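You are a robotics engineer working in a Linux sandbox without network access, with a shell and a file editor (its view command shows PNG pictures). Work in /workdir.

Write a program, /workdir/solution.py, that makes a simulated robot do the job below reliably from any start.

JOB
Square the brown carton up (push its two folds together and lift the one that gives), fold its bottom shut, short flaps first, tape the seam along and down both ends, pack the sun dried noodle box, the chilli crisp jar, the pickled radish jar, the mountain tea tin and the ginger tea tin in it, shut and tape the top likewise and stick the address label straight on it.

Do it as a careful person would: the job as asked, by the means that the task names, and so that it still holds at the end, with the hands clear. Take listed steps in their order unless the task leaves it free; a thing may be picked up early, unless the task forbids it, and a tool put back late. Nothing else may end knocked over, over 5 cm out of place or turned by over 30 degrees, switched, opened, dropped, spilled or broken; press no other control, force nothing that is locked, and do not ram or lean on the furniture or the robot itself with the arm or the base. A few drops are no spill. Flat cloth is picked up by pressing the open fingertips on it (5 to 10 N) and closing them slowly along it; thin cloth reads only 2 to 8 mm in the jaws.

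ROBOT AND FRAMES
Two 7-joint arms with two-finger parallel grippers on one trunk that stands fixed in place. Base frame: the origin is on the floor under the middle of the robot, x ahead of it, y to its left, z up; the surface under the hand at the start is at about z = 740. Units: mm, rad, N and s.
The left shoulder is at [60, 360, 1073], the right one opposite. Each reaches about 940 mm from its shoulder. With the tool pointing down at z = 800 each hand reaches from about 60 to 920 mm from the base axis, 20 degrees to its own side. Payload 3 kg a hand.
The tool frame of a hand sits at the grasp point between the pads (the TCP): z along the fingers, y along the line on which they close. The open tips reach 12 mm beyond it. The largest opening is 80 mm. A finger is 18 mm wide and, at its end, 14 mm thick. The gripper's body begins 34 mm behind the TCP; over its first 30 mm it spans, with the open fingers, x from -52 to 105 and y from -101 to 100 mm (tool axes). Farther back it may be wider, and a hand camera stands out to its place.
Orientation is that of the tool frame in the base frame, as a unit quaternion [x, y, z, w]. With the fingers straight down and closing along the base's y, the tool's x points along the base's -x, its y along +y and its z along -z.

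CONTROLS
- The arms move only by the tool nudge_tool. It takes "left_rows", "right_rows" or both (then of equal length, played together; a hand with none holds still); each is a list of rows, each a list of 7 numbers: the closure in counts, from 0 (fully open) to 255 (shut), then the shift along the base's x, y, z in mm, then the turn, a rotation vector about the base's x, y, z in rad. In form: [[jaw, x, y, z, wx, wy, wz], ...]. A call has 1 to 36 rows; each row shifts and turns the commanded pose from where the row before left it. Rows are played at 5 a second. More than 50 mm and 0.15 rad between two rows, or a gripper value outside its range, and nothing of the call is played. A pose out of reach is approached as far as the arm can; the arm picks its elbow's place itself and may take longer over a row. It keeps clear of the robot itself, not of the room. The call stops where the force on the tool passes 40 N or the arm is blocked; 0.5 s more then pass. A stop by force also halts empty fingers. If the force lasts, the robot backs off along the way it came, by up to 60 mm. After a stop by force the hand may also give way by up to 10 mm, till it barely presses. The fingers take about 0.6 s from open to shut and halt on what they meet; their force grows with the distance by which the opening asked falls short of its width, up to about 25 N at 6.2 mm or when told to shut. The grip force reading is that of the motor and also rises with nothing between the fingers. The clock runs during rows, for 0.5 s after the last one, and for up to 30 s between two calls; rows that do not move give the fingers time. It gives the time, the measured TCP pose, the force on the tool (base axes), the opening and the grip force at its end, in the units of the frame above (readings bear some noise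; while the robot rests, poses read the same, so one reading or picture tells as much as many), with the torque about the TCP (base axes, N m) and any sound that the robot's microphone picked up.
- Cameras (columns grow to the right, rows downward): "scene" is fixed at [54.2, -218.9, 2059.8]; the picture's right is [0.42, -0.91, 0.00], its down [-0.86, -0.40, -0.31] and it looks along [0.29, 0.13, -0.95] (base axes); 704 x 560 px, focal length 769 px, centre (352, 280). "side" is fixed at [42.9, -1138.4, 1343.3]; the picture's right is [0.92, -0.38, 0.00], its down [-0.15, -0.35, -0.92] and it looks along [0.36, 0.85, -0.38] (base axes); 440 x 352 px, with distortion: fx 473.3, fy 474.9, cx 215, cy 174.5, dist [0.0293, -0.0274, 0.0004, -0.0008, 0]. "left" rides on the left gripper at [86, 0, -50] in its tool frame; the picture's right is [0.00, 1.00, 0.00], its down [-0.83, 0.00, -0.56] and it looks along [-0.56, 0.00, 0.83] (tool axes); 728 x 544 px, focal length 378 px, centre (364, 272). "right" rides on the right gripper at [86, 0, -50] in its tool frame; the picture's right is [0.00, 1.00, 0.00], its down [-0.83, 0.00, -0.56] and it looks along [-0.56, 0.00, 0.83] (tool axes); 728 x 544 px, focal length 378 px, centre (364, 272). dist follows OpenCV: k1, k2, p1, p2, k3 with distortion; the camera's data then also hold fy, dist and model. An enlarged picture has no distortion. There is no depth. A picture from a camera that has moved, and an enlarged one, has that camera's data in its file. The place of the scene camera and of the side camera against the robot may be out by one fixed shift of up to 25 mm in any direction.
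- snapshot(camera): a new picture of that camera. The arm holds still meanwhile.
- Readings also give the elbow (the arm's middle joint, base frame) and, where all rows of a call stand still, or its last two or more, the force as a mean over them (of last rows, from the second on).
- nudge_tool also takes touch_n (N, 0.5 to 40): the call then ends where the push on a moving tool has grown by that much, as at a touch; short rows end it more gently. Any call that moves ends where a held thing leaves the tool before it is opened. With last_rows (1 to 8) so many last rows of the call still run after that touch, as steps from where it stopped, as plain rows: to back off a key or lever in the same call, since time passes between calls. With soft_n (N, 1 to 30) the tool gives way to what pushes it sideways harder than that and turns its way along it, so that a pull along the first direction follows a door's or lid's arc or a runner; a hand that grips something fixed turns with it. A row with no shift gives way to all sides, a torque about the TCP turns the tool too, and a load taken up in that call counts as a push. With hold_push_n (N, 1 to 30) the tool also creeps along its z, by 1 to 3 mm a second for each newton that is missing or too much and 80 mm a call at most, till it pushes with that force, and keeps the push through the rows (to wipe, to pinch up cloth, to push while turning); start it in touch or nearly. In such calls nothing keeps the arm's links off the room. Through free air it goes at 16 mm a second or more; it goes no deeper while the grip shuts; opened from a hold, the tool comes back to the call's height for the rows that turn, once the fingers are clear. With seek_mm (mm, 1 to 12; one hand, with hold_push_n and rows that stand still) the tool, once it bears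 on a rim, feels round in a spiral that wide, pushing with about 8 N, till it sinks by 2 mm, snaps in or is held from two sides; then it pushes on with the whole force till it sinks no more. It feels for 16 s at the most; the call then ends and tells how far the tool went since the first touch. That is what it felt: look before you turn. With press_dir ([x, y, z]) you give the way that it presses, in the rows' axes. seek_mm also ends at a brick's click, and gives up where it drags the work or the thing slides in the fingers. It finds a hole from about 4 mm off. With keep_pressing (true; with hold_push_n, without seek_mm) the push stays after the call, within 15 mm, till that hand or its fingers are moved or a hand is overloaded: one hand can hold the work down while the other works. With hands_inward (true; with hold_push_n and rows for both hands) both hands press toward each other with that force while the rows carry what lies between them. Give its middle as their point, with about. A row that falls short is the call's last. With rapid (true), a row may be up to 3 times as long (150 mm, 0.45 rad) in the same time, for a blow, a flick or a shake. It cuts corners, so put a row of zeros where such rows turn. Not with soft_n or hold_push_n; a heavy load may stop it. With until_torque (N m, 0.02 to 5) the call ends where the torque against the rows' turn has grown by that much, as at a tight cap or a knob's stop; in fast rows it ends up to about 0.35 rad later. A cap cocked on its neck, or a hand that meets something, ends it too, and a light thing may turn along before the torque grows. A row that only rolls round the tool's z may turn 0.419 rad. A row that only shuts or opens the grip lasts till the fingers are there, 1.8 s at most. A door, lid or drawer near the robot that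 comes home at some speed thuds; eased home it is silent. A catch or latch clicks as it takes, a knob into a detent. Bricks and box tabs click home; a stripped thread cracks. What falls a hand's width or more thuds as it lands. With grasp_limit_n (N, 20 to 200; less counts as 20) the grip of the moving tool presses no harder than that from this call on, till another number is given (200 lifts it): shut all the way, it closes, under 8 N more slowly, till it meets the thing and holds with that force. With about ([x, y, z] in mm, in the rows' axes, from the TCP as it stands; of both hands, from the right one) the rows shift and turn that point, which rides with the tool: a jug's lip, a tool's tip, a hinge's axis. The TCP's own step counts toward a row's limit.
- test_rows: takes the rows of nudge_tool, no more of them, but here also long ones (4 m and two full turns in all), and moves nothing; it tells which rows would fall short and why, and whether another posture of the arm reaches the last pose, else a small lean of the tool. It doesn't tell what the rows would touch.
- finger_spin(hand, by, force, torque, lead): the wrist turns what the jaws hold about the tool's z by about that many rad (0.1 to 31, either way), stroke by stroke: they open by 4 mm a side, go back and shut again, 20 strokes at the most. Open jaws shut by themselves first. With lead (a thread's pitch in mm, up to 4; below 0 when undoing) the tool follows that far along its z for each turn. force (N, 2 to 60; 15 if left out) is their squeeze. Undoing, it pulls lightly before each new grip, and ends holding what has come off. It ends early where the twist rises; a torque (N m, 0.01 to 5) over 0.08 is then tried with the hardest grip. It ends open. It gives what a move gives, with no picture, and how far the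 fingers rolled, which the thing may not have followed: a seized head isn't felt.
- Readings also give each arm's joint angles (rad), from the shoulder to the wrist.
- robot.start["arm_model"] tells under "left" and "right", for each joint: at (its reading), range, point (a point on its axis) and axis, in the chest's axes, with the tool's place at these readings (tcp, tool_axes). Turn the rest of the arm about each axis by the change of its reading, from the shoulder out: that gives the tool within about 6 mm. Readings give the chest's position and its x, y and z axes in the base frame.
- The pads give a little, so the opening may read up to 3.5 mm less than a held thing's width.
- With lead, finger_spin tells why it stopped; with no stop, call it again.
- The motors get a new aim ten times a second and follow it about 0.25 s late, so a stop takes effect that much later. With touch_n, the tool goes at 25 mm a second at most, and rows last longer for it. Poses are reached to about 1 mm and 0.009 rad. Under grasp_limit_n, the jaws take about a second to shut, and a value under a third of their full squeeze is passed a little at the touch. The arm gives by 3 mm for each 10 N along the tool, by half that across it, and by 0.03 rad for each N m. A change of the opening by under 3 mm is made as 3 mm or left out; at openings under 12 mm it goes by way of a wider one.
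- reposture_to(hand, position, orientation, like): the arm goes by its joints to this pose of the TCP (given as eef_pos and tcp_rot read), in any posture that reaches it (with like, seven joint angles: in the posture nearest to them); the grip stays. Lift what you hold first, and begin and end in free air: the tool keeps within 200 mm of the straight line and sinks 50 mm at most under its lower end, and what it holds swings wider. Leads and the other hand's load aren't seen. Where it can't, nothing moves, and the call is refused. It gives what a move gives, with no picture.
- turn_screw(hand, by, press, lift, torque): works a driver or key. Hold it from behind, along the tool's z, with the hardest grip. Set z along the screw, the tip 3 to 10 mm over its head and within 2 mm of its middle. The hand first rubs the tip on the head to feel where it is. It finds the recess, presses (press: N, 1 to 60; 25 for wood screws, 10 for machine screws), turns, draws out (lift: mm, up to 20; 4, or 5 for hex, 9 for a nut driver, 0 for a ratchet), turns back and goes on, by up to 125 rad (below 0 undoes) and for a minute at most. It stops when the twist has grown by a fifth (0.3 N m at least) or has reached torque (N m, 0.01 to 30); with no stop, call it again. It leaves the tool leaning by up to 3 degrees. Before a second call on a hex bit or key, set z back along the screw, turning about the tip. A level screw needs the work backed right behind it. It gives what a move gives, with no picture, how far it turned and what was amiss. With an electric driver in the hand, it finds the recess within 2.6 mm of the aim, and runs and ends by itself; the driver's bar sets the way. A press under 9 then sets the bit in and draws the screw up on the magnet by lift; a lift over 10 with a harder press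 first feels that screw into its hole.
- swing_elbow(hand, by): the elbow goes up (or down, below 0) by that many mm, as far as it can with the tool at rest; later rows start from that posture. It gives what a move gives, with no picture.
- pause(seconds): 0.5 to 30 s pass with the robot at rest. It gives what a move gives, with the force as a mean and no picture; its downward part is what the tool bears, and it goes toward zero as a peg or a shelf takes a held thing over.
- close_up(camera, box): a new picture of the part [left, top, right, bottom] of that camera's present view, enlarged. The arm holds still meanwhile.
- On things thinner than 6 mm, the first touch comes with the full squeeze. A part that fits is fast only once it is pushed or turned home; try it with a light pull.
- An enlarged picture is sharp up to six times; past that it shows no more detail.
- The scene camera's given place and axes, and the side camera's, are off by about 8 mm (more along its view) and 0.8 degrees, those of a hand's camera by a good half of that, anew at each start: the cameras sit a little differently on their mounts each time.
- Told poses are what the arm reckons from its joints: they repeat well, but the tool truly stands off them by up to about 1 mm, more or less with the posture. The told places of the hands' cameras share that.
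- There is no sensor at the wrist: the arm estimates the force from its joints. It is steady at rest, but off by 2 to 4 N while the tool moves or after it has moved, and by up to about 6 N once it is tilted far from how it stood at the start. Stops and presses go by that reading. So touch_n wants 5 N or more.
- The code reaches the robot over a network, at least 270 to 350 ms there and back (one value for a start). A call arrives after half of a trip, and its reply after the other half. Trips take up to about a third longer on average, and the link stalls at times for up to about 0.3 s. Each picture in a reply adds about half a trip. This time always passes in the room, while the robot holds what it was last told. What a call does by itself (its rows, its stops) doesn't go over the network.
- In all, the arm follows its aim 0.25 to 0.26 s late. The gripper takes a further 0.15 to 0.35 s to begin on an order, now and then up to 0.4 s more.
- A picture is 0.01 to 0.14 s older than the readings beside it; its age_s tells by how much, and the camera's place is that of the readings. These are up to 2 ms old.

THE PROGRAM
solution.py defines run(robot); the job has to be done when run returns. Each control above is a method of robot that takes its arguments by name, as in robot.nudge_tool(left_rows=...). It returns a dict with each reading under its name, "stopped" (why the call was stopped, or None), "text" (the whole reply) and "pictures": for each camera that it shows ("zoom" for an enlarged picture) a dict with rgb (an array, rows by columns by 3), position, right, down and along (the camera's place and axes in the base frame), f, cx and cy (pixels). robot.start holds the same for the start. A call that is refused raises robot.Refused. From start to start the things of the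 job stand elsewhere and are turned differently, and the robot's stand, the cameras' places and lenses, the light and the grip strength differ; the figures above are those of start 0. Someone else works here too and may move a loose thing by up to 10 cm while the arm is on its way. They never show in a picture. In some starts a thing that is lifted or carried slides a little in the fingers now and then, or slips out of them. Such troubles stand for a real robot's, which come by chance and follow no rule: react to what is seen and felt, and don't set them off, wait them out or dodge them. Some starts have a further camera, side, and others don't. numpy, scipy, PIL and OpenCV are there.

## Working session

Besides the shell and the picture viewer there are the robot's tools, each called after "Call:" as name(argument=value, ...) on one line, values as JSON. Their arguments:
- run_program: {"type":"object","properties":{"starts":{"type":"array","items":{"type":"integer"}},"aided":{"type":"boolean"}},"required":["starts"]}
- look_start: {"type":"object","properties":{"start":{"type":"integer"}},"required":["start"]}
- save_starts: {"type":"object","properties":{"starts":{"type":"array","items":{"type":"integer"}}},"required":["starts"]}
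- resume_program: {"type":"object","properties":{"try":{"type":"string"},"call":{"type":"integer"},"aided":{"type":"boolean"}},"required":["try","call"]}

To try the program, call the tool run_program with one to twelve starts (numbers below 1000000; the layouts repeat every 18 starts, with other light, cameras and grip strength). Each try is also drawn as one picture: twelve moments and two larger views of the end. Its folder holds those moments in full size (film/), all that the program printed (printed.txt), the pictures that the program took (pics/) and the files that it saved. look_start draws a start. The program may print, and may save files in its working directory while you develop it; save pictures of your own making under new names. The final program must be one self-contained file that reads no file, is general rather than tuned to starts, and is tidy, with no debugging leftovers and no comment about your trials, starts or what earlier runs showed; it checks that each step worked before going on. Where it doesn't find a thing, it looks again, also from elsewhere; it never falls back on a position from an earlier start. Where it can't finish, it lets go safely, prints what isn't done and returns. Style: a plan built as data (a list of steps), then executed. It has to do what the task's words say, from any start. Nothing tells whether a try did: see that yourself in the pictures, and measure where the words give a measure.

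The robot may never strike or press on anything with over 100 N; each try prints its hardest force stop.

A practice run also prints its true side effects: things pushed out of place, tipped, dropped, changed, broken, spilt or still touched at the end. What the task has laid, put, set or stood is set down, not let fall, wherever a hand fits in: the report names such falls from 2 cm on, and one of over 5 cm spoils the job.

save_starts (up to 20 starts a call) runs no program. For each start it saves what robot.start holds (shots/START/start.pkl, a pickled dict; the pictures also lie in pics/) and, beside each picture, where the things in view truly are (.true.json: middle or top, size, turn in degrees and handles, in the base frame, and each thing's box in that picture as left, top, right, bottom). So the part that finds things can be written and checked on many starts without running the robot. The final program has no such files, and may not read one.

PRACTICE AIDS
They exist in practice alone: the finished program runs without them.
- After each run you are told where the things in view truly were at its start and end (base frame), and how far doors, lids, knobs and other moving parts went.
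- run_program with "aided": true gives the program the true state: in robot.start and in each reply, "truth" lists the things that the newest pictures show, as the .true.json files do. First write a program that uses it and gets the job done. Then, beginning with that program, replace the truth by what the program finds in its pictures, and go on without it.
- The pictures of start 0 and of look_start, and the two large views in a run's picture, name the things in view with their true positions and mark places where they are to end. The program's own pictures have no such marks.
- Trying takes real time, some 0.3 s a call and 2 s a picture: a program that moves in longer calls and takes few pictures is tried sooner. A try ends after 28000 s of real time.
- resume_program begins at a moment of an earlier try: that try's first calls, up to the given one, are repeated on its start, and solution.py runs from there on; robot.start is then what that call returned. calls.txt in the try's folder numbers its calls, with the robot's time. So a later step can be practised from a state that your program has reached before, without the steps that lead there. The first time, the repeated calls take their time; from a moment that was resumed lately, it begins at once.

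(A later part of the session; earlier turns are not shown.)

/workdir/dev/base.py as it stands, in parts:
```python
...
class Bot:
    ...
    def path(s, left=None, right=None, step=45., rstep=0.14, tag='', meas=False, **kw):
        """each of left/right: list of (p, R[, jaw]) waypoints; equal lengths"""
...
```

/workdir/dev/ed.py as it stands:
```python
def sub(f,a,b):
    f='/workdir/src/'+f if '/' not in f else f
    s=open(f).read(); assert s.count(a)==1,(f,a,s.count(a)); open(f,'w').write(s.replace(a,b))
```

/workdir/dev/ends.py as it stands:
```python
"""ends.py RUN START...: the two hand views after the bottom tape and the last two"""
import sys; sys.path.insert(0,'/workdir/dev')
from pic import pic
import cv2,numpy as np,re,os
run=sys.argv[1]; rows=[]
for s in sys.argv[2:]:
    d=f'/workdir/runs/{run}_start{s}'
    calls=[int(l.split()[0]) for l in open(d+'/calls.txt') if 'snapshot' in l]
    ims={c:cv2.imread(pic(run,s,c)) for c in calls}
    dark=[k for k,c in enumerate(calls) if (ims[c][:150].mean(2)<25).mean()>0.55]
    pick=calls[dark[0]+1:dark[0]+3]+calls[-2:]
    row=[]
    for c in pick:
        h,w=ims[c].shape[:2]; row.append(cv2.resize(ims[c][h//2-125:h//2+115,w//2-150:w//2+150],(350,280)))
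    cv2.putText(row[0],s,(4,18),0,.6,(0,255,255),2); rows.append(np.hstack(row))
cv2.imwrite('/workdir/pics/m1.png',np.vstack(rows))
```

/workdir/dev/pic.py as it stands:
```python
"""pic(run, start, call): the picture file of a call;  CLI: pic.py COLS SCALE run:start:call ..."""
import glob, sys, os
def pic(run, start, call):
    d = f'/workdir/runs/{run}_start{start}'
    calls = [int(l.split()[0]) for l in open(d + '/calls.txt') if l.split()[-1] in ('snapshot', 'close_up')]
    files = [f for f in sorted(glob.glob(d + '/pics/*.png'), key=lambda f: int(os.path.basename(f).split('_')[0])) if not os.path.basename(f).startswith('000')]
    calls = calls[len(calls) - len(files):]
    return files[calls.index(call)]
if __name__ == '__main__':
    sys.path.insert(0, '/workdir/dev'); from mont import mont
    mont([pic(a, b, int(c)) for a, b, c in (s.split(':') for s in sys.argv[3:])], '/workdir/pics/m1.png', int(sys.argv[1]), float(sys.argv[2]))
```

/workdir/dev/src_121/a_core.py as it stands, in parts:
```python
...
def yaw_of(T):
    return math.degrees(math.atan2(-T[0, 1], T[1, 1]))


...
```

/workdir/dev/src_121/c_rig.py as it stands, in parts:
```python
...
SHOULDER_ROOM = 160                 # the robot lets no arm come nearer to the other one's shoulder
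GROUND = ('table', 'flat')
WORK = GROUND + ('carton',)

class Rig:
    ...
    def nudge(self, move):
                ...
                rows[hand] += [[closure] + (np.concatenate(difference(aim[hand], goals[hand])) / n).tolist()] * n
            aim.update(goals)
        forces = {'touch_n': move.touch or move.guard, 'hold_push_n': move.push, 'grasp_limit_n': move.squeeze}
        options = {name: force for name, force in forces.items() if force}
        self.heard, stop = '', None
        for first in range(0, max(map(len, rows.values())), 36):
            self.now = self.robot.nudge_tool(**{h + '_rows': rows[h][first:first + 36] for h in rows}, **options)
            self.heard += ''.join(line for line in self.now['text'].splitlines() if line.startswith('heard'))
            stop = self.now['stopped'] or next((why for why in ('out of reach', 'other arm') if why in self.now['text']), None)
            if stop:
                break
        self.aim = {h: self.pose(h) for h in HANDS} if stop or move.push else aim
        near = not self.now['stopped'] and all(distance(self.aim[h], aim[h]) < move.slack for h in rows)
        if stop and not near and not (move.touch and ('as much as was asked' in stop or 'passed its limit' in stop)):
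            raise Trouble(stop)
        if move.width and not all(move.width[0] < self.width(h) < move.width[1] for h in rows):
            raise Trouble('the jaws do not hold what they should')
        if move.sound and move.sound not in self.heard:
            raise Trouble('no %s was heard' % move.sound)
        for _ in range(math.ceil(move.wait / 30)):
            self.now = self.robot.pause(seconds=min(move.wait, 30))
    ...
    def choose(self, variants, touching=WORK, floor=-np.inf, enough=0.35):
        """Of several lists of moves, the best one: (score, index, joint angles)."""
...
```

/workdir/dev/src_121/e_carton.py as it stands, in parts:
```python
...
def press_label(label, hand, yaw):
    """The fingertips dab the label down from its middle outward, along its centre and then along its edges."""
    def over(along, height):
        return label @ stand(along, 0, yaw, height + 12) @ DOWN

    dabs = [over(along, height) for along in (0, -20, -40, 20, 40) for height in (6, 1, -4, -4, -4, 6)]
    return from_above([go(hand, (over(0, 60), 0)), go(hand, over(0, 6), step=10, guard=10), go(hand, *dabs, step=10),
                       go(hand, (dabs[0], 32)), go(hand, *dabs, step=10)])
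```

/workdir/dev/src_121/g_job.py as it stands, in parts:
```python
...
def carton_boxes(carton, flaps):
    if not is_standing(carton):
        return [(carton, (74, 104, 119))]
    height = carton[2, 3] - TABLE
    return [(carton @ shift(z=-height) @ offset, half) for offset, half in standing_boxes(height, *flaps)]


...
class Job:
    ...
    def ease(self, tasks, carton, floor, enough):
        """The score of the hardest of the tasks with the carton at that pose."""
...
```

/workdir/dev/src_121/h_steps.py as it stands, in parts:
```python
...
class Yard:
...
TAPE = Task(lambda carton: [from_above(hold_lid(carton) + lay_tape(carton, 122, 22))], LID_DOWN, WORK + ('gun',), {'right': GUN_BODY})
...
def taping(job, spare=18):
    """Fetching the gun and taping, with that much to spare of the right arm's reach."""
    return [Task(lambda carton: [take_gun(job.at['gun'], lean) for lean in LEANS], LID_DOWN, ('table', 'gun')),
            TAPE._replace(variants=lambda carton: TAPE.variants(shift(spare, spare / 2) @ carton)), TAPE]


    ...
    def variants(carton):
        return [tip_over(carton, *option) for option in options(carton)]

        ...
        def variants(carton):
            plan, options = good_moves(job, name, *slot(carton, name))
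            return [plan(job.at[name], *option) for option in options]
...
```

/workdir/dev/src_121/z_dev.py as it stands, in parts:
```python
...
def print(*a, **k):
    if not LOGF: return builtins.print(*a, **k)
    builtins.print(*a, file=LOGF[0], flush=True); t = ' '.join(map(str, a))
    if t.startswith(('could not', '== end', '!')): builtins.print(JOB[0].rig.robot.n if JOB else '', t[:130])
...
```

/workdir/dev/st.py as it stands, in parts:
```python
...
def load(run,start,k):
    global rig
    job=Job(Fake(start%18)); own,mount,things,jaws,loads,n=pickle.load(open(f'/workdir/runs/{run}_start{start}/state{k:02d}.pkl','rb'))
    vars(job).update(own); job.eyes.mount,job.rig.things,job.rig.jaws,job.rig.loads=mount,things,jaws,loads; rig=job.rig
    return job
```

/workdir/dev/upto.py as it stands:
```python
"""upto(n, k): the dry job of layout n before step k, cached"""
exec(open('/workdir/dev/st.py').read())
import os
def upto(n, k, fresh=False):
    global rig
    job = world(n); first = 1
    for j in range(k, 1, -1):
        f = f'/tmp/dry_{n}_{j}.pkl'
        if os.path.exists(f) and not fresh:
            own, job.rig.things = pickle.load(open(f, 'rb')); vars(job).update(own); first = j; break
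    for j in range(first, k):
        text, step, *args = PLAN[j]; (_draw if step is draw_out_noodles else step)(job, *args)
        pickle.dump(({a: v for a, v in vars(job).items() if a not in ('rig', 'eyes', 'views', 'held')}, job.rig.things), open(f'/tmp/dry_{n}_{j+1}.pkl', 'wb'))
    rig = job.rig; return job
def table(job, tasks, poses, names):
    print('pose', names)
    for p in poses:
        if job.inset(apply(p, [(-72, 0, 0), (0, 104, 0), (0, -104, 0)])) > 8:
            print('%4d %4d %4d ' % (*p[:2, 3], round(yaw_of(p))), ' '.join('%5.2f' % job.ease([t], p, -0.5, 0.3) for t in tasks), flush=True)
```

```bash
cd /workdir; cat dev/st.py; cat > /tmp/e1.py <<'E'
exec(open('/workdir/dev/upto.py').read())
import glob,re
for d in sorted(glob.glob('/workdir/runs/1[12][0189]_start*')):
    run,start=re.findall(r'(\d+)_start(\d+)',d)[0]
    if int(run)<118: continue
    for k in (10,22):
        if not os.path.exists(f'{d}/state{k+1:02d}.pkl'): continue
        job=load(run,start,k); c0=job.carton; 
        c1=load(run,start,k+1).carton
        t=taping(job,10)
        job.rig.loads=TAPE.loads; job.rig.things['carton']=carton_boxes(c1,TAPE.flaps)
        sc,_,j=job.rig.choose(TAPE.variants(c1),TAPE.touching); job.rig.loads={}
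        print(run,start,k,np.round([*c0[:2,3],yaw_of(c0)]),'%.2f'%job.ease(t,c0,-1,0.3),'->',np.round([*c1[:2,3],yaw_of(c1)]),'%.2f'%job.ease(t,c1,-1,0.3),'%.2f'%sc,j['left'].round(1),flush=True)
E
time OMP_NUM_THREADS=1 python3 /tmp/e1.py
```

```text
import sys; A=sys.argv[:]; sys.argv=['x']; __name__='x'
exec(open('/workdir/dev/dry.py').read())
def load(run,start,k):
    global rig
    job=Job(Fake(start%18)); own,mount,things,jaws,loads,n=pickle.load(open(f'/workdir/runs/{run}_start{start}/state{k:02d}.pkl','rb'))
    vars(job).update(own); job.eyes.mount,job.rig.things,job.rig.jaws,job.rig.loads=mount,things,jaws,loads; rig=job.rig
    return jobTraceback (most recent call last):
  File "/tmp/e1.py", line 8, in <module>
    job=load(run,start,k); c0=job.carton;
  File "<string>", line 5, in load
TypeError: not all arguments converted during string formatting

real	0m1.261s
user	0m0.645s
sys	0m0.120s
```

```bash
cd /workdir; sed -i 's/    if int(run)<118: continue/    start=int(start)\n    if int(run)<118: continue/' /tmp/e1.py; time OMP_NUM_THREADS=1 python3 /tmp/e1.py
```

```text
118 109 10 [ 442. -213.  -39.] 0.24 -> [ 444. -213.  -40.] 0.22 0.25 [ 1.4  0.6 -0.4  1.3  0.2  1.4 -1.3]
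118 109 22 [ 504. -172.  -15.] -1.00 -> [ 443. -230.  -36.] 0.27 0.31 [-1.5 -0.8  2.2  1.1  0.7  1.5 -1.4]
118 110 10 [ 421. -210.  -30.] 0.23 -> [ 422. -210.  -31.] 0.22 0.22 [ 1.1  0.5 -0.   1.3  0.   1.3 -1. ]
118 112 10 [ 381. -110.  -22.] 0.19 -> [ 384. -105.  -21.] 0.18 0.19 [ 1.   0.2  0.1  1.8 -0.   1.2 -0.9]
118 112 22 [ 421. -217.   -2.] 0.21 -> [ 422. -212.   -2.] 0.22 0.22 [-1.6 -0.8  2.3  1.1  0.6  1.5 -0.8]
118 113 10 [ 383. -111.  -25.] 0.16 -> [ 385. -108.  -26.] 0.15 0.17 [ 0.9  0.2  0.1  1.8 -0.   1.2 -0.9]
118 113 22 [ 375. -114.   -7.] -0.07 -> [ 377. -159.   -5.] 0.12 0.12 [-1.3 -0.6  2.1  1.5  0.5  1.3 -0.9]
118 115 10 [ 421. -138.  -38.] 0.29 -> [ 424. -135.  -38.] 0.26 0.33 [ 0.9  0.3  0.2  1.7 -0.1  1.2 -1.2]
118 115 22 [ 414. -192.   -0.] 0.11 -> [ 415. -191.   -0.] 0.11 0.11 [-1.5 -0.8  2.2  1.2  0.6  1.5 -0.8]
119 126 10 [ 380. -110.  -23.] 0.19 -> [ 379. -109.  -23.] 0.19 0.21 [ 0.9  0.2  0.2  1.8 -0.   1.2 -0.9]
119 126 22 [ 414. -159.   -2.] 0.04 -> [ 399. -184.  -15.] 0.19 0.19 [-1.3 -0.7  2.1  1.4  0.6  1.4 -1. ]
119 128 10 [ 424. -211.  -30.] 0.19 -> [ 427. -209.  -30.] 0.18 0.25 [ 1.1  0.5 -0.   1.3  0.   1.3 -1. ]
119 128 22 [ 420. -242.   -0.] -0.00 -> [ 398. -183.  -14.] 0.19 0.19 [-1.3 -0.7  2.1  1.4  0.6  1.4 -1. ]
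119 129 10 [ 419. -142.  -37.] 0.22 -> [ 422. -139.  -39.] 0.22 0.36 [ 0.9  0.3  0.2  1.7 -0.1  1.2 -1.2]
119 129 22 [ 422. -199.   -4.] 0.17 -> [ 424. -198.   -3.] 0.17 0.24 [-1.5 -0.8  2.2  1.2  0.6  1.5 -0.8]
120 135 10 [ 416. -140.  -38.] 0.30 -> [ 420. -137.  -38.] 0.30 0.36 [ 0.9  0.3  0.2  1.7 -0.1  1.2 -1.1]
120 135 22 [ 417. -196.   -2.] 0.16 -> [ 418. -195.   -1.] 0.15 0.15 [-1.5 -0.8  2.2  1.2  0.6  1.5 -0.8]
120 136 10 [ 380. -114.  -22.] 0.20 -> [ 384. -111.  -22.] 0.20 0.20 [ 1.1  0.2  0.   1.8 -0.   1.2 -0.9]
120 137 10 [ 381. -113.  -22.] 0.20 -> [ 383. -109.  -23.] 0.19 0.19 [ 1.1  0.2  0.   1.8 -0.   1.2 -0.9]
121 138 10 [ 419. -141.  -37.] 0.30 -> [ 423. -138.  -39.] 0.30 0.34 [ 0.9  0.3  0.2  1.7 -0.1  1.2 -1.2]
121 138 22 [ 438. -149.   -2.] -0.68 -> [ 399. -155.  -20.] 0.19 0.20 [-1.2 -0.6  2.   1.5  0.6  1.4 -1.2]
121 139 10 [ 420. -129.    7.] -0.23 -> [ 381. -181.  -16.] 0.11 0.26 [-1.3 -0.6  2.1  1.4  0.5  1.4 -1. ]
121 139 22 [ 417. -238.   -9.] 0.17 -> [ 417. -238.   -9.] 0.17 0.17 [-1.6 -0.9  2.3  0.9  0.6  1.6 -0.9]
121 140 10 [ 417. -144.  -37.] 0.30 -> [ 422. -139.  -37.] 0.30 0.36 [ 0.9  0.3  0.2  1.7 -0.1  1.2 -1.1]
121 140 22 [ 422. -203.   -2.] 0.20 -> [ 424. -199.   -1.] 0.18 0.21 [-1.5 -0.8  2.2  1.1  0.6  1.5 -0.8]
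121 143 10 [ 433. -222.  -38.] 0.21 -> [ 434. -222.  -39.] 0.22 0.30 [ 1.4  0.6 -0.4  1.2  0.2  1.4 -1.3]
121 143 22 [ 510. -211.    7.] -1.00 -> [ 444. -230.  -37.] 0.28 0.36 [-1.5 -0.8  2.2  1.1  0.7  1.5 -1.4]
real	1m18.294s
user	1m8.372s
sys	0m3.663s
```

```bash
cd /workdir; cat > /tmp/ed1.py <<'E'
exec(open('/workdir/dev/ed.py').read())
sub('e_carton.py', "for along in (0, -20, -40, 20, 40) for height", "for along in (0, -10, -20, -30, -40, 10, 20, 30, 40) for height")
sub('c_rig.py', "next((why for why in ('out of reach', 'other arm') if why in self.now['text']), None)", "next((why for why in SHORTFALLS if why in self.now['text']), None)")
sub('c_rig.py', "near = not self.now['stopped'] and all(", "near = stop and any(why in stop for why in SHORTFALLS) and all(")
sub('c_rig.py', "GROUND = ('table', 'flat')\n", "SHORTFALLS = ('out of reach', 'other arm')          # the robot's words for why an arm did not get all the way\nGROUND = ('table', 'flat')\n")
E
python3 /tmp/ed1.py; grep -n "near = " src/c_rig.py; awk 'length>135' src/[a-i]*.py | wc -l; python3 dev/mk.py - 99; python3 -c "import ast;ast.parse(open('solution.py').read())"; cp -r src dev/src_122
```

```text
134:        near = stop and any(why in stop for why in SHORTFALLS) and all(distance(self.aim[h], aim[h]) < move.slack for h in rows)
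1
```

Call:
run_program(starts=[150,152,154,155])

```text
start 150: the program ran to its end; ended at 735 s after 357 calls; force stops 1, the hardest at 40 N; side effects: none; picture: runs/122_start150/film.png
truly, at the start (base frame, mm): sun dried noodle box middle [630.0, -60.0, 760.0], turned -90.0 degrees; brown carton inside top [428.0, -128.0, 813.0], turned -70.0 degrees; chilli crisp jar middle [330.0, 44.0, 772.0], turned 72.0 degrees; pickled radish jar middle [370.0, 162.0, 772.0], turned 112.0 degrees; mountain tea tin middle [488.0, 137.0, 774.0], turned -91.0 degrees; ginger tea tin middle [418.0, 46.0, 774.0], turned -45.0 degrees; address label middle [619.0, 108.0, 815.0], turned -92.0 degrees; carton leaflet middle [774.0, -200.0, 873.0], turned -90.0 degrees; brown carton back top flap middle [594.0, -216.0, 751.0], turned to 0.0 degrees (shut 90.0, open 0.0); brown carton right top flap middle [601.0, -245.0, 744.0], turned to -0.0 degrees (shut 90.0, open 0.0); brown carton back wall middle [516.0, -244.0, 751.0], turned to 178.0 degrees (shut 90.0, open 0.0); label feeder middle [652.0, 107.0, 777.0], turned -92.0 degrees; red tape gun middle [469.0, -430.0, 769.0], turned 8.0 degrees; brown carton right bottom flap middle [451.0, -300.0, 744.0], turned to -0.0 degrees (shut 90.0, open 0.0); brown carton back bottom flap middle [437.0, -273.0, 751.0], turned to 0.0 degrees (shut 90.0, open 0.0); brown carton front top flap middle [546.0, -84.0, 742.0], turned to 0.0 degrees (shut 90.0, open 0.0)
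truly, at the end (base frame, mm): brown carton middle [428.0, -79.0, 742.0], turned -87.0 degrees; sun dried noodle box middle [293.0, 128.0, 760.0], turned -90.0 degrees; brown carton inside top [386.0, -81.0, 813.0], turned -87.0 degrees; chilli crisp jar middle [362.0, 96.0, 772.0], turned 72.0 degrees; pickled radish jar middle [354.0, 166.0, 772.0], turned 142.0 degrees; mountain tea tin middle [488.0, 137.0, 774.0], turned -91.0 degrees; ginger tea tin middle [760.0, 137.0, 774.0], turned 0.0 degrees; address label middle [619.0, 108.0, 815.0], turned -92.0 degrees
truly, parts that move: brown carton back top flap turns from 90 (shut) to 0 (open) degrees: 0 at the start, 0 to 0 on the way, 0 at the end; brown carton right top flap turns from 90 (shut) to 0 (open) degrees: -0 at the start, -0 to -0 on the way, -0 at the end; brown carton back wall turns from 90 (shut) to 0 (open) degrees: 178 at the start, 139 to 178 on the way, 175.4 at the end; brown carton right bottom flap turns from 90 (shut) to 0 (open) degrees: -0 at the start, -0 to -0 on the way, -0 at the end; brown carton back bottom flap turns from 90 (shut) to 0 (open) degrees: 0 at the start, 0 to 0 on the way, 0 at the end; brown carton front top flap turns from 90 (shut) to 0 (open) degrees: 0 at the start, 0 to 0 on the way, 0 at the end; brown carton left top flap turns from 90 (shut) to 0 (open) degrees: 0 at the start, 0 to 0 on the way, 0 at the end; brown carton left bottom flap turns from 90 (shut) to 0 (open) degrees: 0 at the start, 0 to 0 on the way, 0 at the end
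174 could not make way for the noodle box: the flat does not slide
296 could not square the carton up: stopped in row 16 (right hand): the force on the tool passed its limit at 40 N (the readings are f
333 could not square the carton up: the arms cannot reach their work
344 could not square the carton up: the arms cannot reach their work
355 could not square the carton up: the arms cannot reach their work

start 152: the program ran to its end; ended at 2334 s after 1003 calls; force stops 0; side effects: none; picture: runs/122_start152/film.png
truly, at the start (base frame, mm): brown carton middle [466.0, -103.0, 742.0], turned -94.0 degrees; sun dried noodle box middle [680.0, -60.0, 760.0], turned -90.0 degrees; brown carton inside top [424.0, -100.0, 813.0], turned -94.0 degrees; chilli crisp jar middle [358.0, 48.0, 772.0], turned -55.0 degrees; pickled radish jar middle [435.0, 47.0, 772.0], turned -86.0 degrees; mountain tea tin middle [383.0, 152.0, 774.0], turned -170.0 degrees; ginger tea tin middle [469.0, 133.0, 774.0], turned -137.0 degrees; address label middle [625.0, 102.0, 815.0], turned -93.0 degrees; brown carton back top flap middle [540.0, -248.0, 751.0], turned to 0.0 degrees (shut 90.0, open 0.0); brown carton right top flap middle [534.0, -278.0, 744.0], turned to -0.0 degrees (shut 90.0, open 0.0); label feeder middle [658.0, 101.0, 777.0], turned -93.0 degrees; red tape gun middle [521.0, -410.0, 769.0], turned -2.0 degrees; brown carton back wall middle [456.0, -242.0, 751.0], turned to 178.0 degrees (shut 90.0, open 0.0); brown carton right wall middle [454.0, -272.0, 744.0], turned to 2.0 degrees (shut 90.0, open 0.0); brown carton front top flap middle [549.0, -108.0, 742.0], turned to 0.0 degrees (shut 90.0, open 0.0); brown carton back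 bottom flap middle [372.0, -236.0, 751.0], turned to 0.0 degrees (shut 90.0, open 0.0)
truly, at the end (base frame, mm): brown carton middle [495.0, -202.0, 790.0], turned -91.0 degrees; sun dried noodle box middle [423.0, -198.0, 763.0], turned 179.0 degrees; brown carton inside top [423.0, -200.0, 748.0], turned -91.0 degrees; chilli crisp jar middle [455.0, -250.0, 779.0], turned -177.0 degrees; pickled radish jar middle [389.0, -247.0, 779.0], turned 4.0 degrees; mountain tea tin middle [457.0, -153.0, 781.0], turned 178.0 degrees; ginger tea tin middle [394.0, -151.0, 781.0], turned 179.0 degrees; address label middle [459.0, -201.0, 840.0], turned 179.0 degrees
truly, parts that move: brown carton back top flap turns from 90 (shut) to 0 (open) degrees: 0 at the start, -128.9 to 90.3 on the way, 90.2 at the end; brown carton right top flap turns from 90 (shut) to 0 (open) degrees: -0 at the start, -139.8 to 104.3 on the way, 89.9 at the end; brown carton back wall turns from 90 (shut) to 0 (open) degrees: 178 at the start, 45 to 178 on the way, 89.6 at the end; brown carton right wall turns from 90 (shut) to 0 (open) degrees: 2 at the start, 2 to 135 on the way, 90.4 at the end; brown carton front top flap turns from 90 (shut) to 0 (open) degrees: 0 at the start, -129.6 to 90.3 on the way, 90.2 at the end; brown carton back bottom flap turns from 90 (shut) to 0 (open) degrees: 0 at the start, -1.8 to 90.3 on the way, 90 at the end; brown carton right bottom flap turns from 90 (shut) to 0 (open) degrees: -0 at the start, -0 to 112.2 on the way, 89.7 at the end; brown carton front bottom flap turns from 90 (shut) to 0 (open) degrees: 0 at the start, 0 to 90.3 on the way, 90 at the end
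65 could not put the goods aside: the jaws do not hold what they should
844 could not tape the top: stopped (right hand): the held thing left the tool; the commanded pose is now the measured one
1003 == end (call 1003)

start 154: the program ran to its end; ended at 2387 s after 1030 calls; force stops 0; side effects: none; picture: runs/122_start154/film.png
truly, at the start (base frame, mm): brown carton middle [428.0, -130.0, 742.0], turned -75.0 degrees; sun dried noodle box middle [474.0, 44.0, 760.0], turned -170.0 degrees; brown carton inside top [387.0, -141.0, 813.0], turned -75.0 degrees; chilli crisp jar middle [392.0, 132.0, 772.0], turned -90.0 degrees; pickled radish jar middle [486.0, 148.0, 772.0], turned 126.0 degrees; mountain tea tin middle [313.0, 157.0, 774.0], turned -40.0 degrees; ginger tea tin middle [338.0, 54.0, 774.0], turned -98.0 degrees; address label middle [604.0, 124.0, 815.0], turned -91.0 degrees; brown carton back wall middle [464.0, -265.0, 751.0], turned to 178.0 degrees (shut 90.0, open 0.0); brown carton back top flap middle [545.0, -243.0, 751.0], turned to 0.0 degrees (shut 90.0, open 0.0); brown carton right wall middle [472.0, -294.0, 744.0], turned to 2.0 degrees (shut 90.0, open 0.0); brown carton back bottom flap middle [384.0, -287.0, 751.0], turned to 0.0 degrees (shut 90.0, open 0.0); brown carton front top flap middle [509.0, -108.0, 742.0], turned to 0.0 degrees (shut 90.0, open 0.0); label feeder middle [637.0, 124.0, 777.0], turned -91.0 degrees; brown carton right bottom flap middle [395.0, -315.0, 744.0], turned to -0.0 degrees (shut 90.0, open 0.0); brown carton left wall middle [420.0, -101.0, 748.0], turned to 2.0 degrees (shut 90.0, open 0.0)
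truly, at the end (base frame, mm): brown carton middle [489.0, -204.0, 790.0], turned -90.0 degrees; sun dried noodle box middle [417.0, -203.0, 763.0], turned 179.0 degrees; brown carton inside top [417.0, -204.0, 748.0], turned -90.0 degrees; chilli crisp jar middle [448.0, -251.0, 779.0], turned 179.0 degrees; pickled radish jar middle [384.0, -251.0, 779.0], turned 123.0 degrees; mountain tea tin middle [451.0, -156.0, 781.0], turned -1.0 degrees; ginger tea tin middle [387.0, -152.0, 781.0], turned -180.0 degrees; address label middle [453.0, -203.0, 840.0], turned 179.0 degrees
truly, parts that move: brown carton back wall turns from 90 (shut) to 0 (open) degrees: 178 at the start, 45.2 to 178 on the way, 88.7 at the end; brown carton back top flap turns from 90 (shut) to 0 (open) degrees: 0 at the start, -132.5 to 90.3 on the way, 90.2 at the end; brown carton right wall turns from 90 (shut) to 0 (open) degrees: 2 at the start, 2 to 134.8 on the way, 91.3 at the end; brown carton back bottom flap turns from 90 (shut) to 0 (open) degrees: 0 at the start, -2 to 90.3 on the way, 90 at the end; brown carton front top flap turns from 90 (shut) to 0 (open) degrees: 0 at the start, -127.6 to 90.3 on the way, 90.2 at the end; brown carton right bottom flap turns from 90 (shut) to 0 (open) degrees: -0 at the start, -0 to 111.3 on the way, 89.7 at the end; brown carton left wall turns from 90 (shut) to 0 (open) degrees: 2 at the start, 2 to 134.8 on the way, 91.3 at the end; brown carton left top flap turns from 90 (shut) to 0 (open) degrees: 0 at the start, -140.4 to 103.2 on the way, 89.9 at the end
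648 could not pack the ginger tin: out of reach
688 could not pack the ginger tin: out of reach
732 could not pack the ginger tin: out of reach
1030 == end (call 1030)

start 155: the program ran to its end; ended at 2226 s after 919 calls; force stops 0; side effects: none; picture: runs/122_start155/film.png
truly, at the start (base frame, mm): brown carton middle [378.0, -52.0, 742.0], turned -90.0 degrees; sun dried noodle box middle [630.0, -44.0, 760.0], turned -90.0 degrees; brown carton inside top [336.0, -52.0, 813.0], turned -90.0 degrees; chilli crisp jar middle [311.0, 208.0, 772.0], turned -33.0 degrees; pickled radish jar middle [332.0, 111.0, 772.0], turned 99.0 degrees; mountain tea tin middle [460.0, 185.0, 774.0], turned -88.0 degrees; ginger tea tin middle [518.0, 116.0, 774.0], turned -79.0 degrees; address label middle [625.0, 143.0, 815.0], turned -86.0 degrees; label feeder middle [658.0, 145.0, 777.0], turned -86.0 degrees; brown carton back top flap middle [462.0, -192.0, 751.0], turned to 0.0 degrees (shut 90.0, open 0.0); brown carton front top flap middle [461.0, -52.0, 742.0], turned to 0.0 degrees (shut 90.0, open 0.0); brown carton left top flap middle [457.0, -22.0, 748.0], turned to 0.0 degrees (shut 90.0, open 0.0); brown carton right top flap middle [458.0, -222.0, 744.0], turned to -0.0 degrees (shut 90.0, open 0.0); carton leaflet middle [774.0, -150.0, 873.0], turned -90.0 degrees; brown carton back wall middle [378.0, -192.0, 751.0], turned to 178.0 degrees (shut 90.0, open 0.0); brown carton left wall middle [378.0, -22.0, 748.0], turned to 2.0 degrees (shut 90.0, open 0.0)
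truly, at the end (base frame, mm): brown carton middle [445.0, -202.0, 790.0], turned -105.0 degrees; sun dried noodle box middle [378.0, -182.0, 763.0], turned -15.0 degrees; brown carton inside top [376.0, -184.0, 748.0], turned -105.0 degrees; chilli crisp jar middle [394.0, -237.0, 779.0], turned -77.0 degrees; pickled radish jar middle [335.0, -223.0, 779.0], turned 113.0 degrees; mountain tea tin middle [420.0, -146.0, 781.0], turned -105.0 degrees; ginger tea tin middle [357.0, -128.0, 781.0], turned -105.0 degrees; address label middle [411.0, -191.0, 840.0], turned -15.0 degrees
truly, parts that move: brown carton back top flap turns from 90 (shut) to 0 (open) degrees: 0 at the start, -129.5 to 90.3 on the way, 90.2 at the end; brown carton front top flap turns from 90 (shut) to 0 (open) degrees: 0 at the start, -128.8 to 90.3 on the way, 90.2 at the end; brown carton left top flap turns from 90 (shut) to 0 (open) degrees: 0 at the start, -140.9 to 103 on the way, 89.9 at the end; brown carton right top flap turns from 90 (shut) to 0 (open) degrees: -0 at the start, -140.2 to 102.8 on the way, 89.9 at the end; brown carton back wall turns from 90 (shut) to 0 (open) degrees: 178 at the start, 45 to 178 on the way, 89.7 at the end; brown carton left wall turns from 90 (shut) to 0 (open) degrees: 2 at the start, 2 to 135 on the way, 90.3 at the end; brown carton right wall turns from 90 (shut) to 0 (open) degrees: 2 at the start, 2 to 135 on the way, 90.3 at the end; brown carton back bottom flap turns from 90 (shut) to 0 (open) degrees: 0 at the start, -1.7 to 90.3 on the way, 90 at the end
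919 == end (call 919)
```

```bash
cd /workdir; python3 dev/ends.py 122 152 154 155; awk '/== 3 /,/== 4 /' runs/122_start150/log.txt | cut -c1-110 | head -120
```

```text
== 3 make way for the noodle box (call 93)
 94 r [ 457 -372 1182] F[0 0 0] w80 [-0.1 -0.5  0.1  2.3 -0.2  1.3 -0.3]
 95 r [ 309 -550 1170] F[ 0 -2  2] w80 [-0.2 -0.9 -0.4  2.5 -0.3  1.5 -0.4]
 96 l [ 464   72 1089] F[0 0 0] w80 [ 0.6 -0.2 -0.   2.2 -0.   1.1 -0.1]
 97 l [ 393  -59 1047] F[1 1 0] w80 [ 0.8 -0.   0.1  2.1 -0.   1.   0. ]
 98 l [ 392  -59 1046] F[1 0 0] w80
100 l [ 338  530 1171] F[0 0 0] w80 [-0.1 -0.8 -0.3  2.5 -0.2  1.4 -0.3]
101 l [ 310  550 1170] F[-1  0  1] w80 [-0.1 -0.9 -0.4  2.5 -0.3  1.5 -0.4]
102 r [ 427 -317 1046] F[ 1 -3  2] w80 [ 0.1 -0.5 -0.   2.7 -0.   1.  -1. ]
103 r [ 427 -318 1046] F[-1  1  0] w80
105 r [ 493 -177 1090] F[-2 -2  0] w80 [-0.4 -0.3  0.7  2.3  0.2  1.1 -0.2]
107 r [ 492 -178 1090] F[ 0 -1  0] w80
108 r [ 491 -178  844] F[1 0 2] w80
109 r [ 491 -178  765] F[-1 -1  1] w70
110 r [ 491 -178  764] F[-1 -1  6] w70
111 r [ 432 -143  764] F[ 2 -1  7] w70
112 r [ 430 -144  822] F[ 1 -1 -3] w70
113 r [ 430 -143 1087] F[ 1 -2  0] w70
114 r [ 344 -511 1176] F[-1 -2 -1] w70 [-0.1 -0.8 -0.2  2.5 -0.2  1.4 -0.3]
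115 r [ 310 -550 1170] F[ 1 -1  1] w70 [-0.2 -0.9 -0.4  2.5 -0.3  1.5 -0.4]
116 l [ 409   84 1082] F[1 0 0] w80 [ 0.7 -0.3  0.   2.4 -0.   1.1 -0. ]
117 l [ 332  -25 1046] F[0 0 0] w80 [ 0.8 -0.2  0.2  2.4  0.   1.   0.1]
118 l [ 332  -25 1047] F[ 0  0 -1] w80
120 l [ 336  527 1169] F[1 1 0] w80 [-0.1 -0.8 -0.3  2.5 -0.2  1.4 -0.3]
121 l [ 310  550 1170] F[0 0 0] w80 [-0.1 -0.9 -0.4  2.5 -0.3  1.5 -0.4]
122 r [ 404 -296 1046] F[ 0 -1  1] w70 [ 0.2 -0.6  0.   2.7 -0.   1.  -1.2]
123 r [ 405 -295 1047] F[ 0 -2  1] w80
124 track: flat moved 20
125 r [ 310 -550 1170] F[ 0 -1  1] w80 [-0.2 -0.9 -0.4  2.5 -0.3  1.5 -0.4]
126 l [ 540  183 1172] F[0 1 0] w80 [ 0.5 -0.2 -0.1  2.  -0.1  1.3  0.5]
127 l [ 437 -148 1090] F[0 1 0] w80 [ 0.9  0.2  0.   1.7 -0.   1.2  1.1]
129 l [ 437 -148 1089] F[1 1 0] w80
130 l [ 437 -149  844] F[0 1 1] w80
131 l [ 438 -149  766] F[0 1 1] w70
132 l [ 438 -149  764] F[0 0 5] w70
133 l [ 432 -144  764] F[ 1 -2  5] w70
134 l [ 430 -142  821] F[-1  0  0] w70
135 l [ 430 -142 1087] F[0 1 0] w70
136 l [ 331  -25 1046] F[0 0 0] w70 [ 0.9 -0.2  0.1  2.4  0.   1.   0.1]
137 l [ 332  -25 1046] F[0 1 0] w80
139 l [ 362  501 1166] F[0 0 0] w80 [-0.  -0.8 -0.3  2.5 -0.2  1.4 -0.3]
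140 l [ 310  550 1170] F[ 1 -1  1] w80 [-0.1 -0.9 -0.4  2.5 -0.3  1.5 -0.3]
141 r [ 404 -295 1046] F[ 1 -1  3] w80 [ 0.2 -0.6  0.   2.7 -0.   1.  -1.2]
142 r [ 404 -295 1046] F[ 1 -2  1] w80
143 track: flat moved 12
144 r [ 430 -211 1083] F[ 2 -2  0] w80 [ 0.  -0.5  0.4  2.5  0.2  1.1 -0.3]
145 r [ 433 -145 1090] F[ 0 -2  0] w80 [-0.1 -0.5  0.6  2.4  0.3  1.1  0.2]
147 r [ 434 -145 1090] F[ 1 -2 -1] w80
148 r [ 433 -145  844] F[ 1 -1  1] w80
149 r [ 434 -146  765] F[0 0 3] w70
150 r [ 434 -146  764] F[-1 -1  6] w70
151 r [ 432 -143  765] F[ 1 -2  3] w70
152 r [ 430 -144  821] F[ 1 -1  1] w70
153 r [ 430 -144 1087] F[-1 -1  1] w70
154 r [ 328 -532 1174] F[ 2 -2  0] w70 [-0.2 -0.8 -0.3  2.5 -0.2  1.4 -0.3]
155 r [ 310 -550 1171] F[ 1 -1  0] w70 [-0.2 -0.9 -0.4  2.5 -0.3  1.5 -0.4]
156 l [ 387   46 1071] F[ 0 -1  1] w80 [ 0.7 -0.3  0.   2.4 -0.   1.   0. ]
157 l [ 331  -25 1047] F[-1  1  1] w80 [ 0.8 -0.2  0.1  2.4  0.   1.   0.1]
158 l [ 333  -26 1046] F[0 1 1] w80
160 l [ 338  526 1169] F[0 1 0] w80 [-0.1 -0.8 -0.3  2.5 -0.2  1.4 -0.3]
161 l [ 310  549 1170] F[1 0 0] w80 [-0.1 -0.9 -0.4  2.5 -0.3  1.5 -0.4]
162 r [ 405 -295 1046] F[ 2 -1  0] w70 [ 0.2 -0.6 -0.   2.7 -0.   1.  -1.2]
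163 r [ 404 -295 1046] F[ 1 -1  1] w80
164 track: flat moved 9
165 r [ 429 -211 1083] F[ 0 -1  0] w80 [-0.  -0.5  0.4  2.5  0.2  1.1 -0.3]
166 r [ 430 -145 1090] F[ 1 -1  2] w80 [-0.1 -0.5  0.6  2.4  0.3  1.1  0.2]
168 r [ 431 -144 1090] F[-1 -2  1] w80
169 r [ 430 -143  845] F[1 0 2] w80
170 r [ 431 -143  766] F[ 0 -1  0] w70
171 r [ 431 -143  764] F[ 0 -2  6] w70
172 r [ 432 -144  765] F[2 1 6] w70
173 r [ 431 -144  822] F[ 1 -1  0] w70
174 r [ 431 -144 1088] F[ 1 -2 -1] w70
could not make way for the noodle box: the flat does not slide
   at {'l': ([311.0, 550.0, 1170.0], 80.1), 'r': ([431.0, -144.0, 1088.0], 69.7)}
175 SNAP 
176 r [ 343 -512 1177] F[ 0 -2  1] w70 [-0.2 -0.8 -0.2  2.5 -0.2  1.4 -0.3]
177 r [ 310 -550 1170] F[2 1 1] w70 [-0.2 -0.9 -0.3  2.5 -0.3  1.5 -0.4]
== 4 draw the noodle box away from the leaflet (call 177)
```

View /workdir/pics/m1.png

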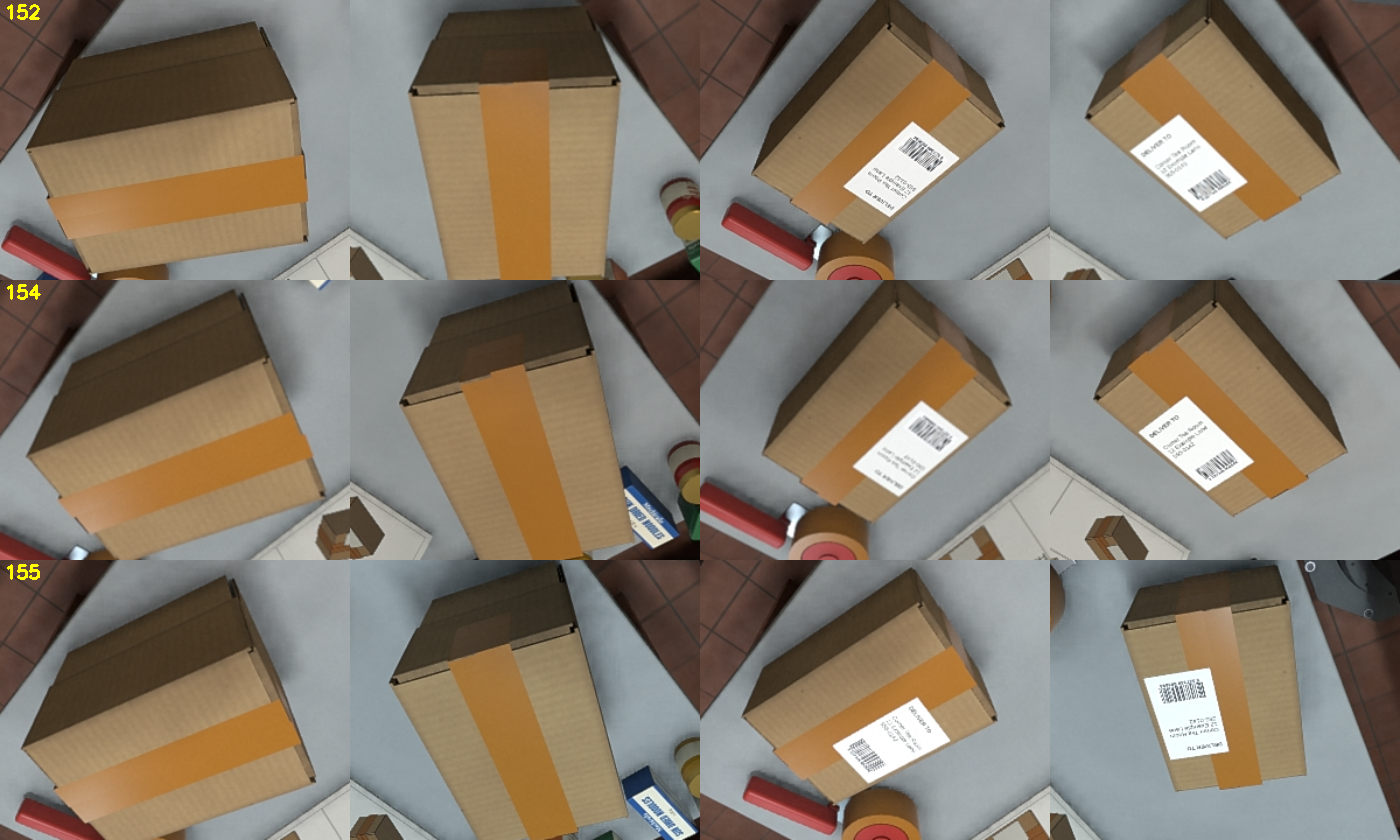

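View /workdir/runs/122_start150/film.png

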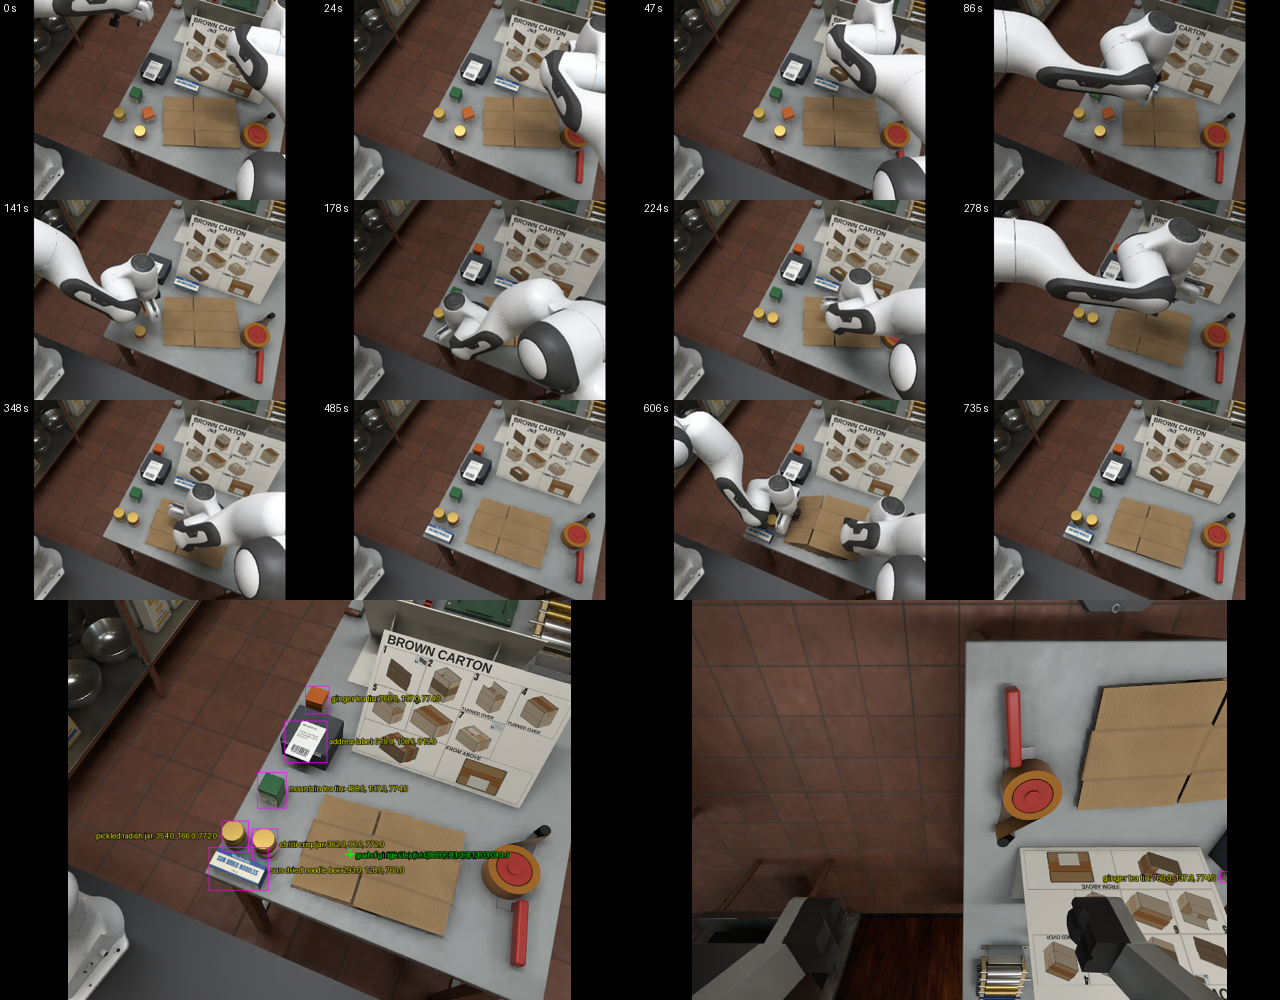

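```bash
cd /workdir; awk '/== 6 /,0' runs/122_start150/log.txt | cut -c1-220 | grep -v " 1[01][0-9][0-9]\] F[^|]*$" | head -60; echo; awk '/== 18 /,/== 19 /' runs/122_start154/log.txt | cut -c1-200 | head -24; grep -n -A3 -B3 "out of reach" runs/122_start154/log.txt | cut -c1-200 | tail -24; grep -E "^ *(294|295|296) " runs/122_start150/calls.txt | cut -c1-400
```

```text
== 6 square the carton up (call 214)
230 r [ 428 -144  845] F[ 0 -2  2] w80
231 r [ 430 -146  766] F[2 0 0] w70
232 r [ 430 -145  765] F[ 0 -1  4] w70
233 r [ 431 -144  764] F[-2 -2  4] w70
234 r [ 431 -144  823] F[ 0  0 -1] w70
250 r [370 163 908] F[-1 -1  0] w80
252 r [370 164 852] F[0 0 0] w63
253 r [371 164 798] F[ 0 -2  1] w63
254 r [371 164 798] F[ 1 -2  1] w49
255 r [370 163 800] F[ 2 -3 -2] w49
256 r [371 163 886] F[ 1  0 -2] w49
257 r [353 166 886] F[ 1 -2 -2] w49
258 r [352 167 813] F[ 0 -1 -2] w49
259 r [352 167 798] F[ 0 -1  2] w49
260 r [352 167 798] F[ 0 -1 -1] w55
261 r [353 166 857] F[ 1 -1 -1] w55
262 r [352 167 927] F[ 2 -2  1] w80
267 r [373  98 908] F[ 0 -2  0] w80
269 r [374  98 853] F[0 0 2] w63
270 r [375  97 797] F[ 1 -2  2] w63
271 r [375  97 798] F[0 0 1] w49
272 r [375  98 800] F[-1  0 -1] w49
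273 r [375  97 830] F[ 0 -1 -2] w49
274 r [364  97 830] F[ 1  0 -2] w49
275 r [363  97 814] F[ 1 -2 -2] w49
276 r [363  97 798] F[ 0 -1  2] w49
277 r [363  97 796] F[-2 -1  2] w55
278 r [364  97 857] F[ 1 -1  0] w55
279 r [363  97 927] F[ 0 -1  0] w80
    score 0.00 #0
289 l [420  40 834] F[0 0 1] w0 | r [ 439 -329  834] F[ 1 -2  0] w0
290 l [420  40 774] F[-1  1  1] w0 | r [ 439 -329  774] F[ 0 -1  0] w0
291 l [421  41 754] F[0 1 1] w0 | r [ 440 -329  754] F[-1 -2  2] w0
292 l [422  34 754] F[-3 30  8] w0 | r [ 439 -322  754] F[  1 -31   0] w0
293 l [421  37 754] F[ 0  7 -1] w0 | r [ 437 -294  834] F[ 2 -9  3] w0
294 l [422  37 754] F[ 0  7 -1] w0 | r [ 437 -291  838] F[ 1 -9  3] w0
295 r [ 438 -329  886] F[ 2 -1  0] w0
296 r [ 438 -294  784] F[ 0 -1  1] w64 stopped in row 16 (right hand): the force on the tool passed its limit at 40 N (the readings are from after the stop); the commanded pose is now the m
could not square the carton up: stopped in row 16 (right hand): the force on the tool passed its limit at 40 N (the readings are from after the stop); the commanded pose is now the measured one
   at {'l': ([422.0, 35.0, 755.0], 0.0), 'r': ([438.0, -294.0, 784.0], 64.1)}
297 SNAP 
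301 l [463 243 944] F[-2 -1  0] w0 [-0.9  0.1  1.3  2.4 -0.3  1.2 -0.5]
312 track: flat moved 9
317 r [ 427 -138  844] F[ 0 -1  1] w80
318 r [ 428 -139  766] F[0 0 2] w70
319 r [ 427 -139  764] F[ 0 -2  5] w70
320 r [ 430 -143  764] F[-2  1  5] w70
321 r [ 430 -146  821] F[ 1 -3  1] w70
    score 0.00 #None
could not square the carton up: the arms cannot reach their work
   at {'l': ([310.0, 550.0, 1170.0], 79.5), 'r': ([403.0, -297.0, 1047.0], 80.1)}
334 SNAP 
    score 0.00 #None
could not square the carton up: the arms cannot reach their work
   at {'l': ([312.0, 549.0, 1170.0], 79.5), 'r': ([406.0, -300.0, 1046.0], 80.1)}
345 SNAP 
    score 0.00 #None
could not square the carton up: the arms cannot reach their work
   at {'l': ([310.0, 550.0, 1170.0], 79.5), 'r': ([406.0, -300.0, 1047.0], 80.1)}

== 18 pack the ginger tin (call 636)
637 r [ 310 -550 1170] F[2 0 0] w80 [-0.2 -0.8 -0.4  2.5 -0.3  1.5 -0.4]
638 l [ 634  376 1193] F[-2  0  0] w80 [ 0.2  0.  -0.3  1.7  0.   1.4  0. ]
639 l [ 735  118 1091] F[-1  0  1] w80 [ 0.6  0.6 -0.3  1.2  0.2  1.4  0.3]
640 l [ 734  116 1089] F[-1  0  0] w80
641 l [735 116 907] F[0 2 0] w80
643 l [735 117 852] F[ 1 -1 -1] w60
644 l [735 117 797] F[-2 -1  0] w60
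645 l [735 117 797] F[-2 -1  0] w47
646 l [735 117 800] F[ 1 -1 -1] w47
647 l [735 117 932] F[-1 -1  0] w47
648 l [506 -62 932] F[ 0  1 -2] w47 left hand out of reach, approached as far as the arm can: row 16 (row 16: joint 7 at its end (1 is at the shoulder); short by 20.0 mm and 0.157 rad)
could not pack the ginger tin: out of reach
   at {'l': ([506.0, -62.0, 932.0], 47.1), 'r': ([310.0, -550.0, 1170.0], 80.2)}
649 SNAP 
650 l [506 -62 931] F[ 0  1 -2] w47
652 l [ 505  -63 1068] F[0 0 0] w47 left hand out of reach, approached as far as the arm can: row 4 (row 4: joint 7 at its end (1 is at the shoulder); short by 21.0 mm and 0.0 rad)
653 l [551 321 999] F[ 0  0 -1] w47 [ 1.2  0.8 -1.5  2.   0.9  1.8  1.3]
654 l [ 436  438 1013] F[-1 -1  0] w47 [ 0.6  0.1 -1.1  2.2  0.4  1.7  0.6]
655 l [ 337  531 1137] F[-1 -2  0] w47 [-0.  -0.7 -0.5  2.5 -0.1  1.5 -0.2]
656 l [ 310  549 1170] F[-1 -1  1] w47 [-0.2 -0.9 -0.3  2.5 -0.3  1.5 -0.4]
657 l [ 634  363 1200] F[ 1 -1 -2] w47 [ 0.1  0.  -0.1  1.7 -0.1  1.4  0.1]
658 l [ 735  119 1090] F[0 0 0] w47 [ 0.3  0.6 -0.   1.2  0.   1.4  0.4]
660 l [ 735  117 1090] F[ 0 -1 -1] w47
616-654 l [ 436  438 1013] F[-1 -1  0] w47 [ 0.6  0.1 -1.1  2.2  0.4  1.7  0.6]
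617-655 l [ 337  531 1137] F[-1 -2  0] w47 [-0.  -0.7 -0.5  2.5 -0.1  1.5 -0.2]
--
644-685 l [737 118 798] F[ 0 -2  0] w47
645-686 l [737 118 801] F[ 0 -1 -1] w47
646-687 l [737 118 934] F[-1 -1 -2] w47
647:688 l [514 -57 934] F[ 0 -1 -3] w47 left hand out of reach, approached as far as the arm can: row 15 (row 15: joint 2, 7 at its end (1 is at the shoulder); short by 9.0 mm and 0.087 rad)
648:could not pack the ginger tin: out of reach
649-   at {'l': ([514.0, -57.0, 934.0], 47.1), 'r': ([310.0, -550.0, 1169.0], 80.2)}
650-689 SNAP 
651-690 l [514 -57 934] F[ 0 -1 -3] w47
652:692 l [ 514  -56 1072] F[ 0  0 -3] w47 left hand out of reach, approached as far as the arm can: row 4 (row 4: joint 7 at its end (1 is at the shoulder); short by 18.0 mm and 0.0 rad)
653-693 l [454   0 958] F[-2  0 -2] w47 [-0.2  0.9  1.4  1.9 -1.2  1.9 -2.8]
654-694 l [498 233 972] F[ 0  0 -2] w47 [-0.2  0.4  0.8  2.1 -0.9  1.7 -2. ]
655-695 l [ 438  449 1105] F[ 2  0 -1] w47 [-0.2 -0.2  0.2  2.3 -0.6  1.6 -1.2]
--
686-729 l [736 118 799] F[-2  0  1] w47
687-730 l [736 118 801] F[ 0 -1 -1] w47
688-731 l [735 118 934] F[-1  0  0] w47
689:732 l [509 -62 935] F[ 0  0 -2] w47 left hand out of reach, approached as far as the arm can: row 15 (row 15: joint 7 at its end (1 is at the shoulder); short by 4.0 mm and 0.017 rad)
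690:could not pack the ginger tin: out of reach
691-   at {'l': ([509.0, -62.0, 935.0], 47.1), 'r': ([310.0, -550.0, 1170.0], 80.2)}
692-733 SNAP 
693-734 l [509 -61 934] F[1 0 0] w47
294 607.0 s nudge_tool
295 611.0 s nudge_tool
296 615.3 s nudge_tool
```

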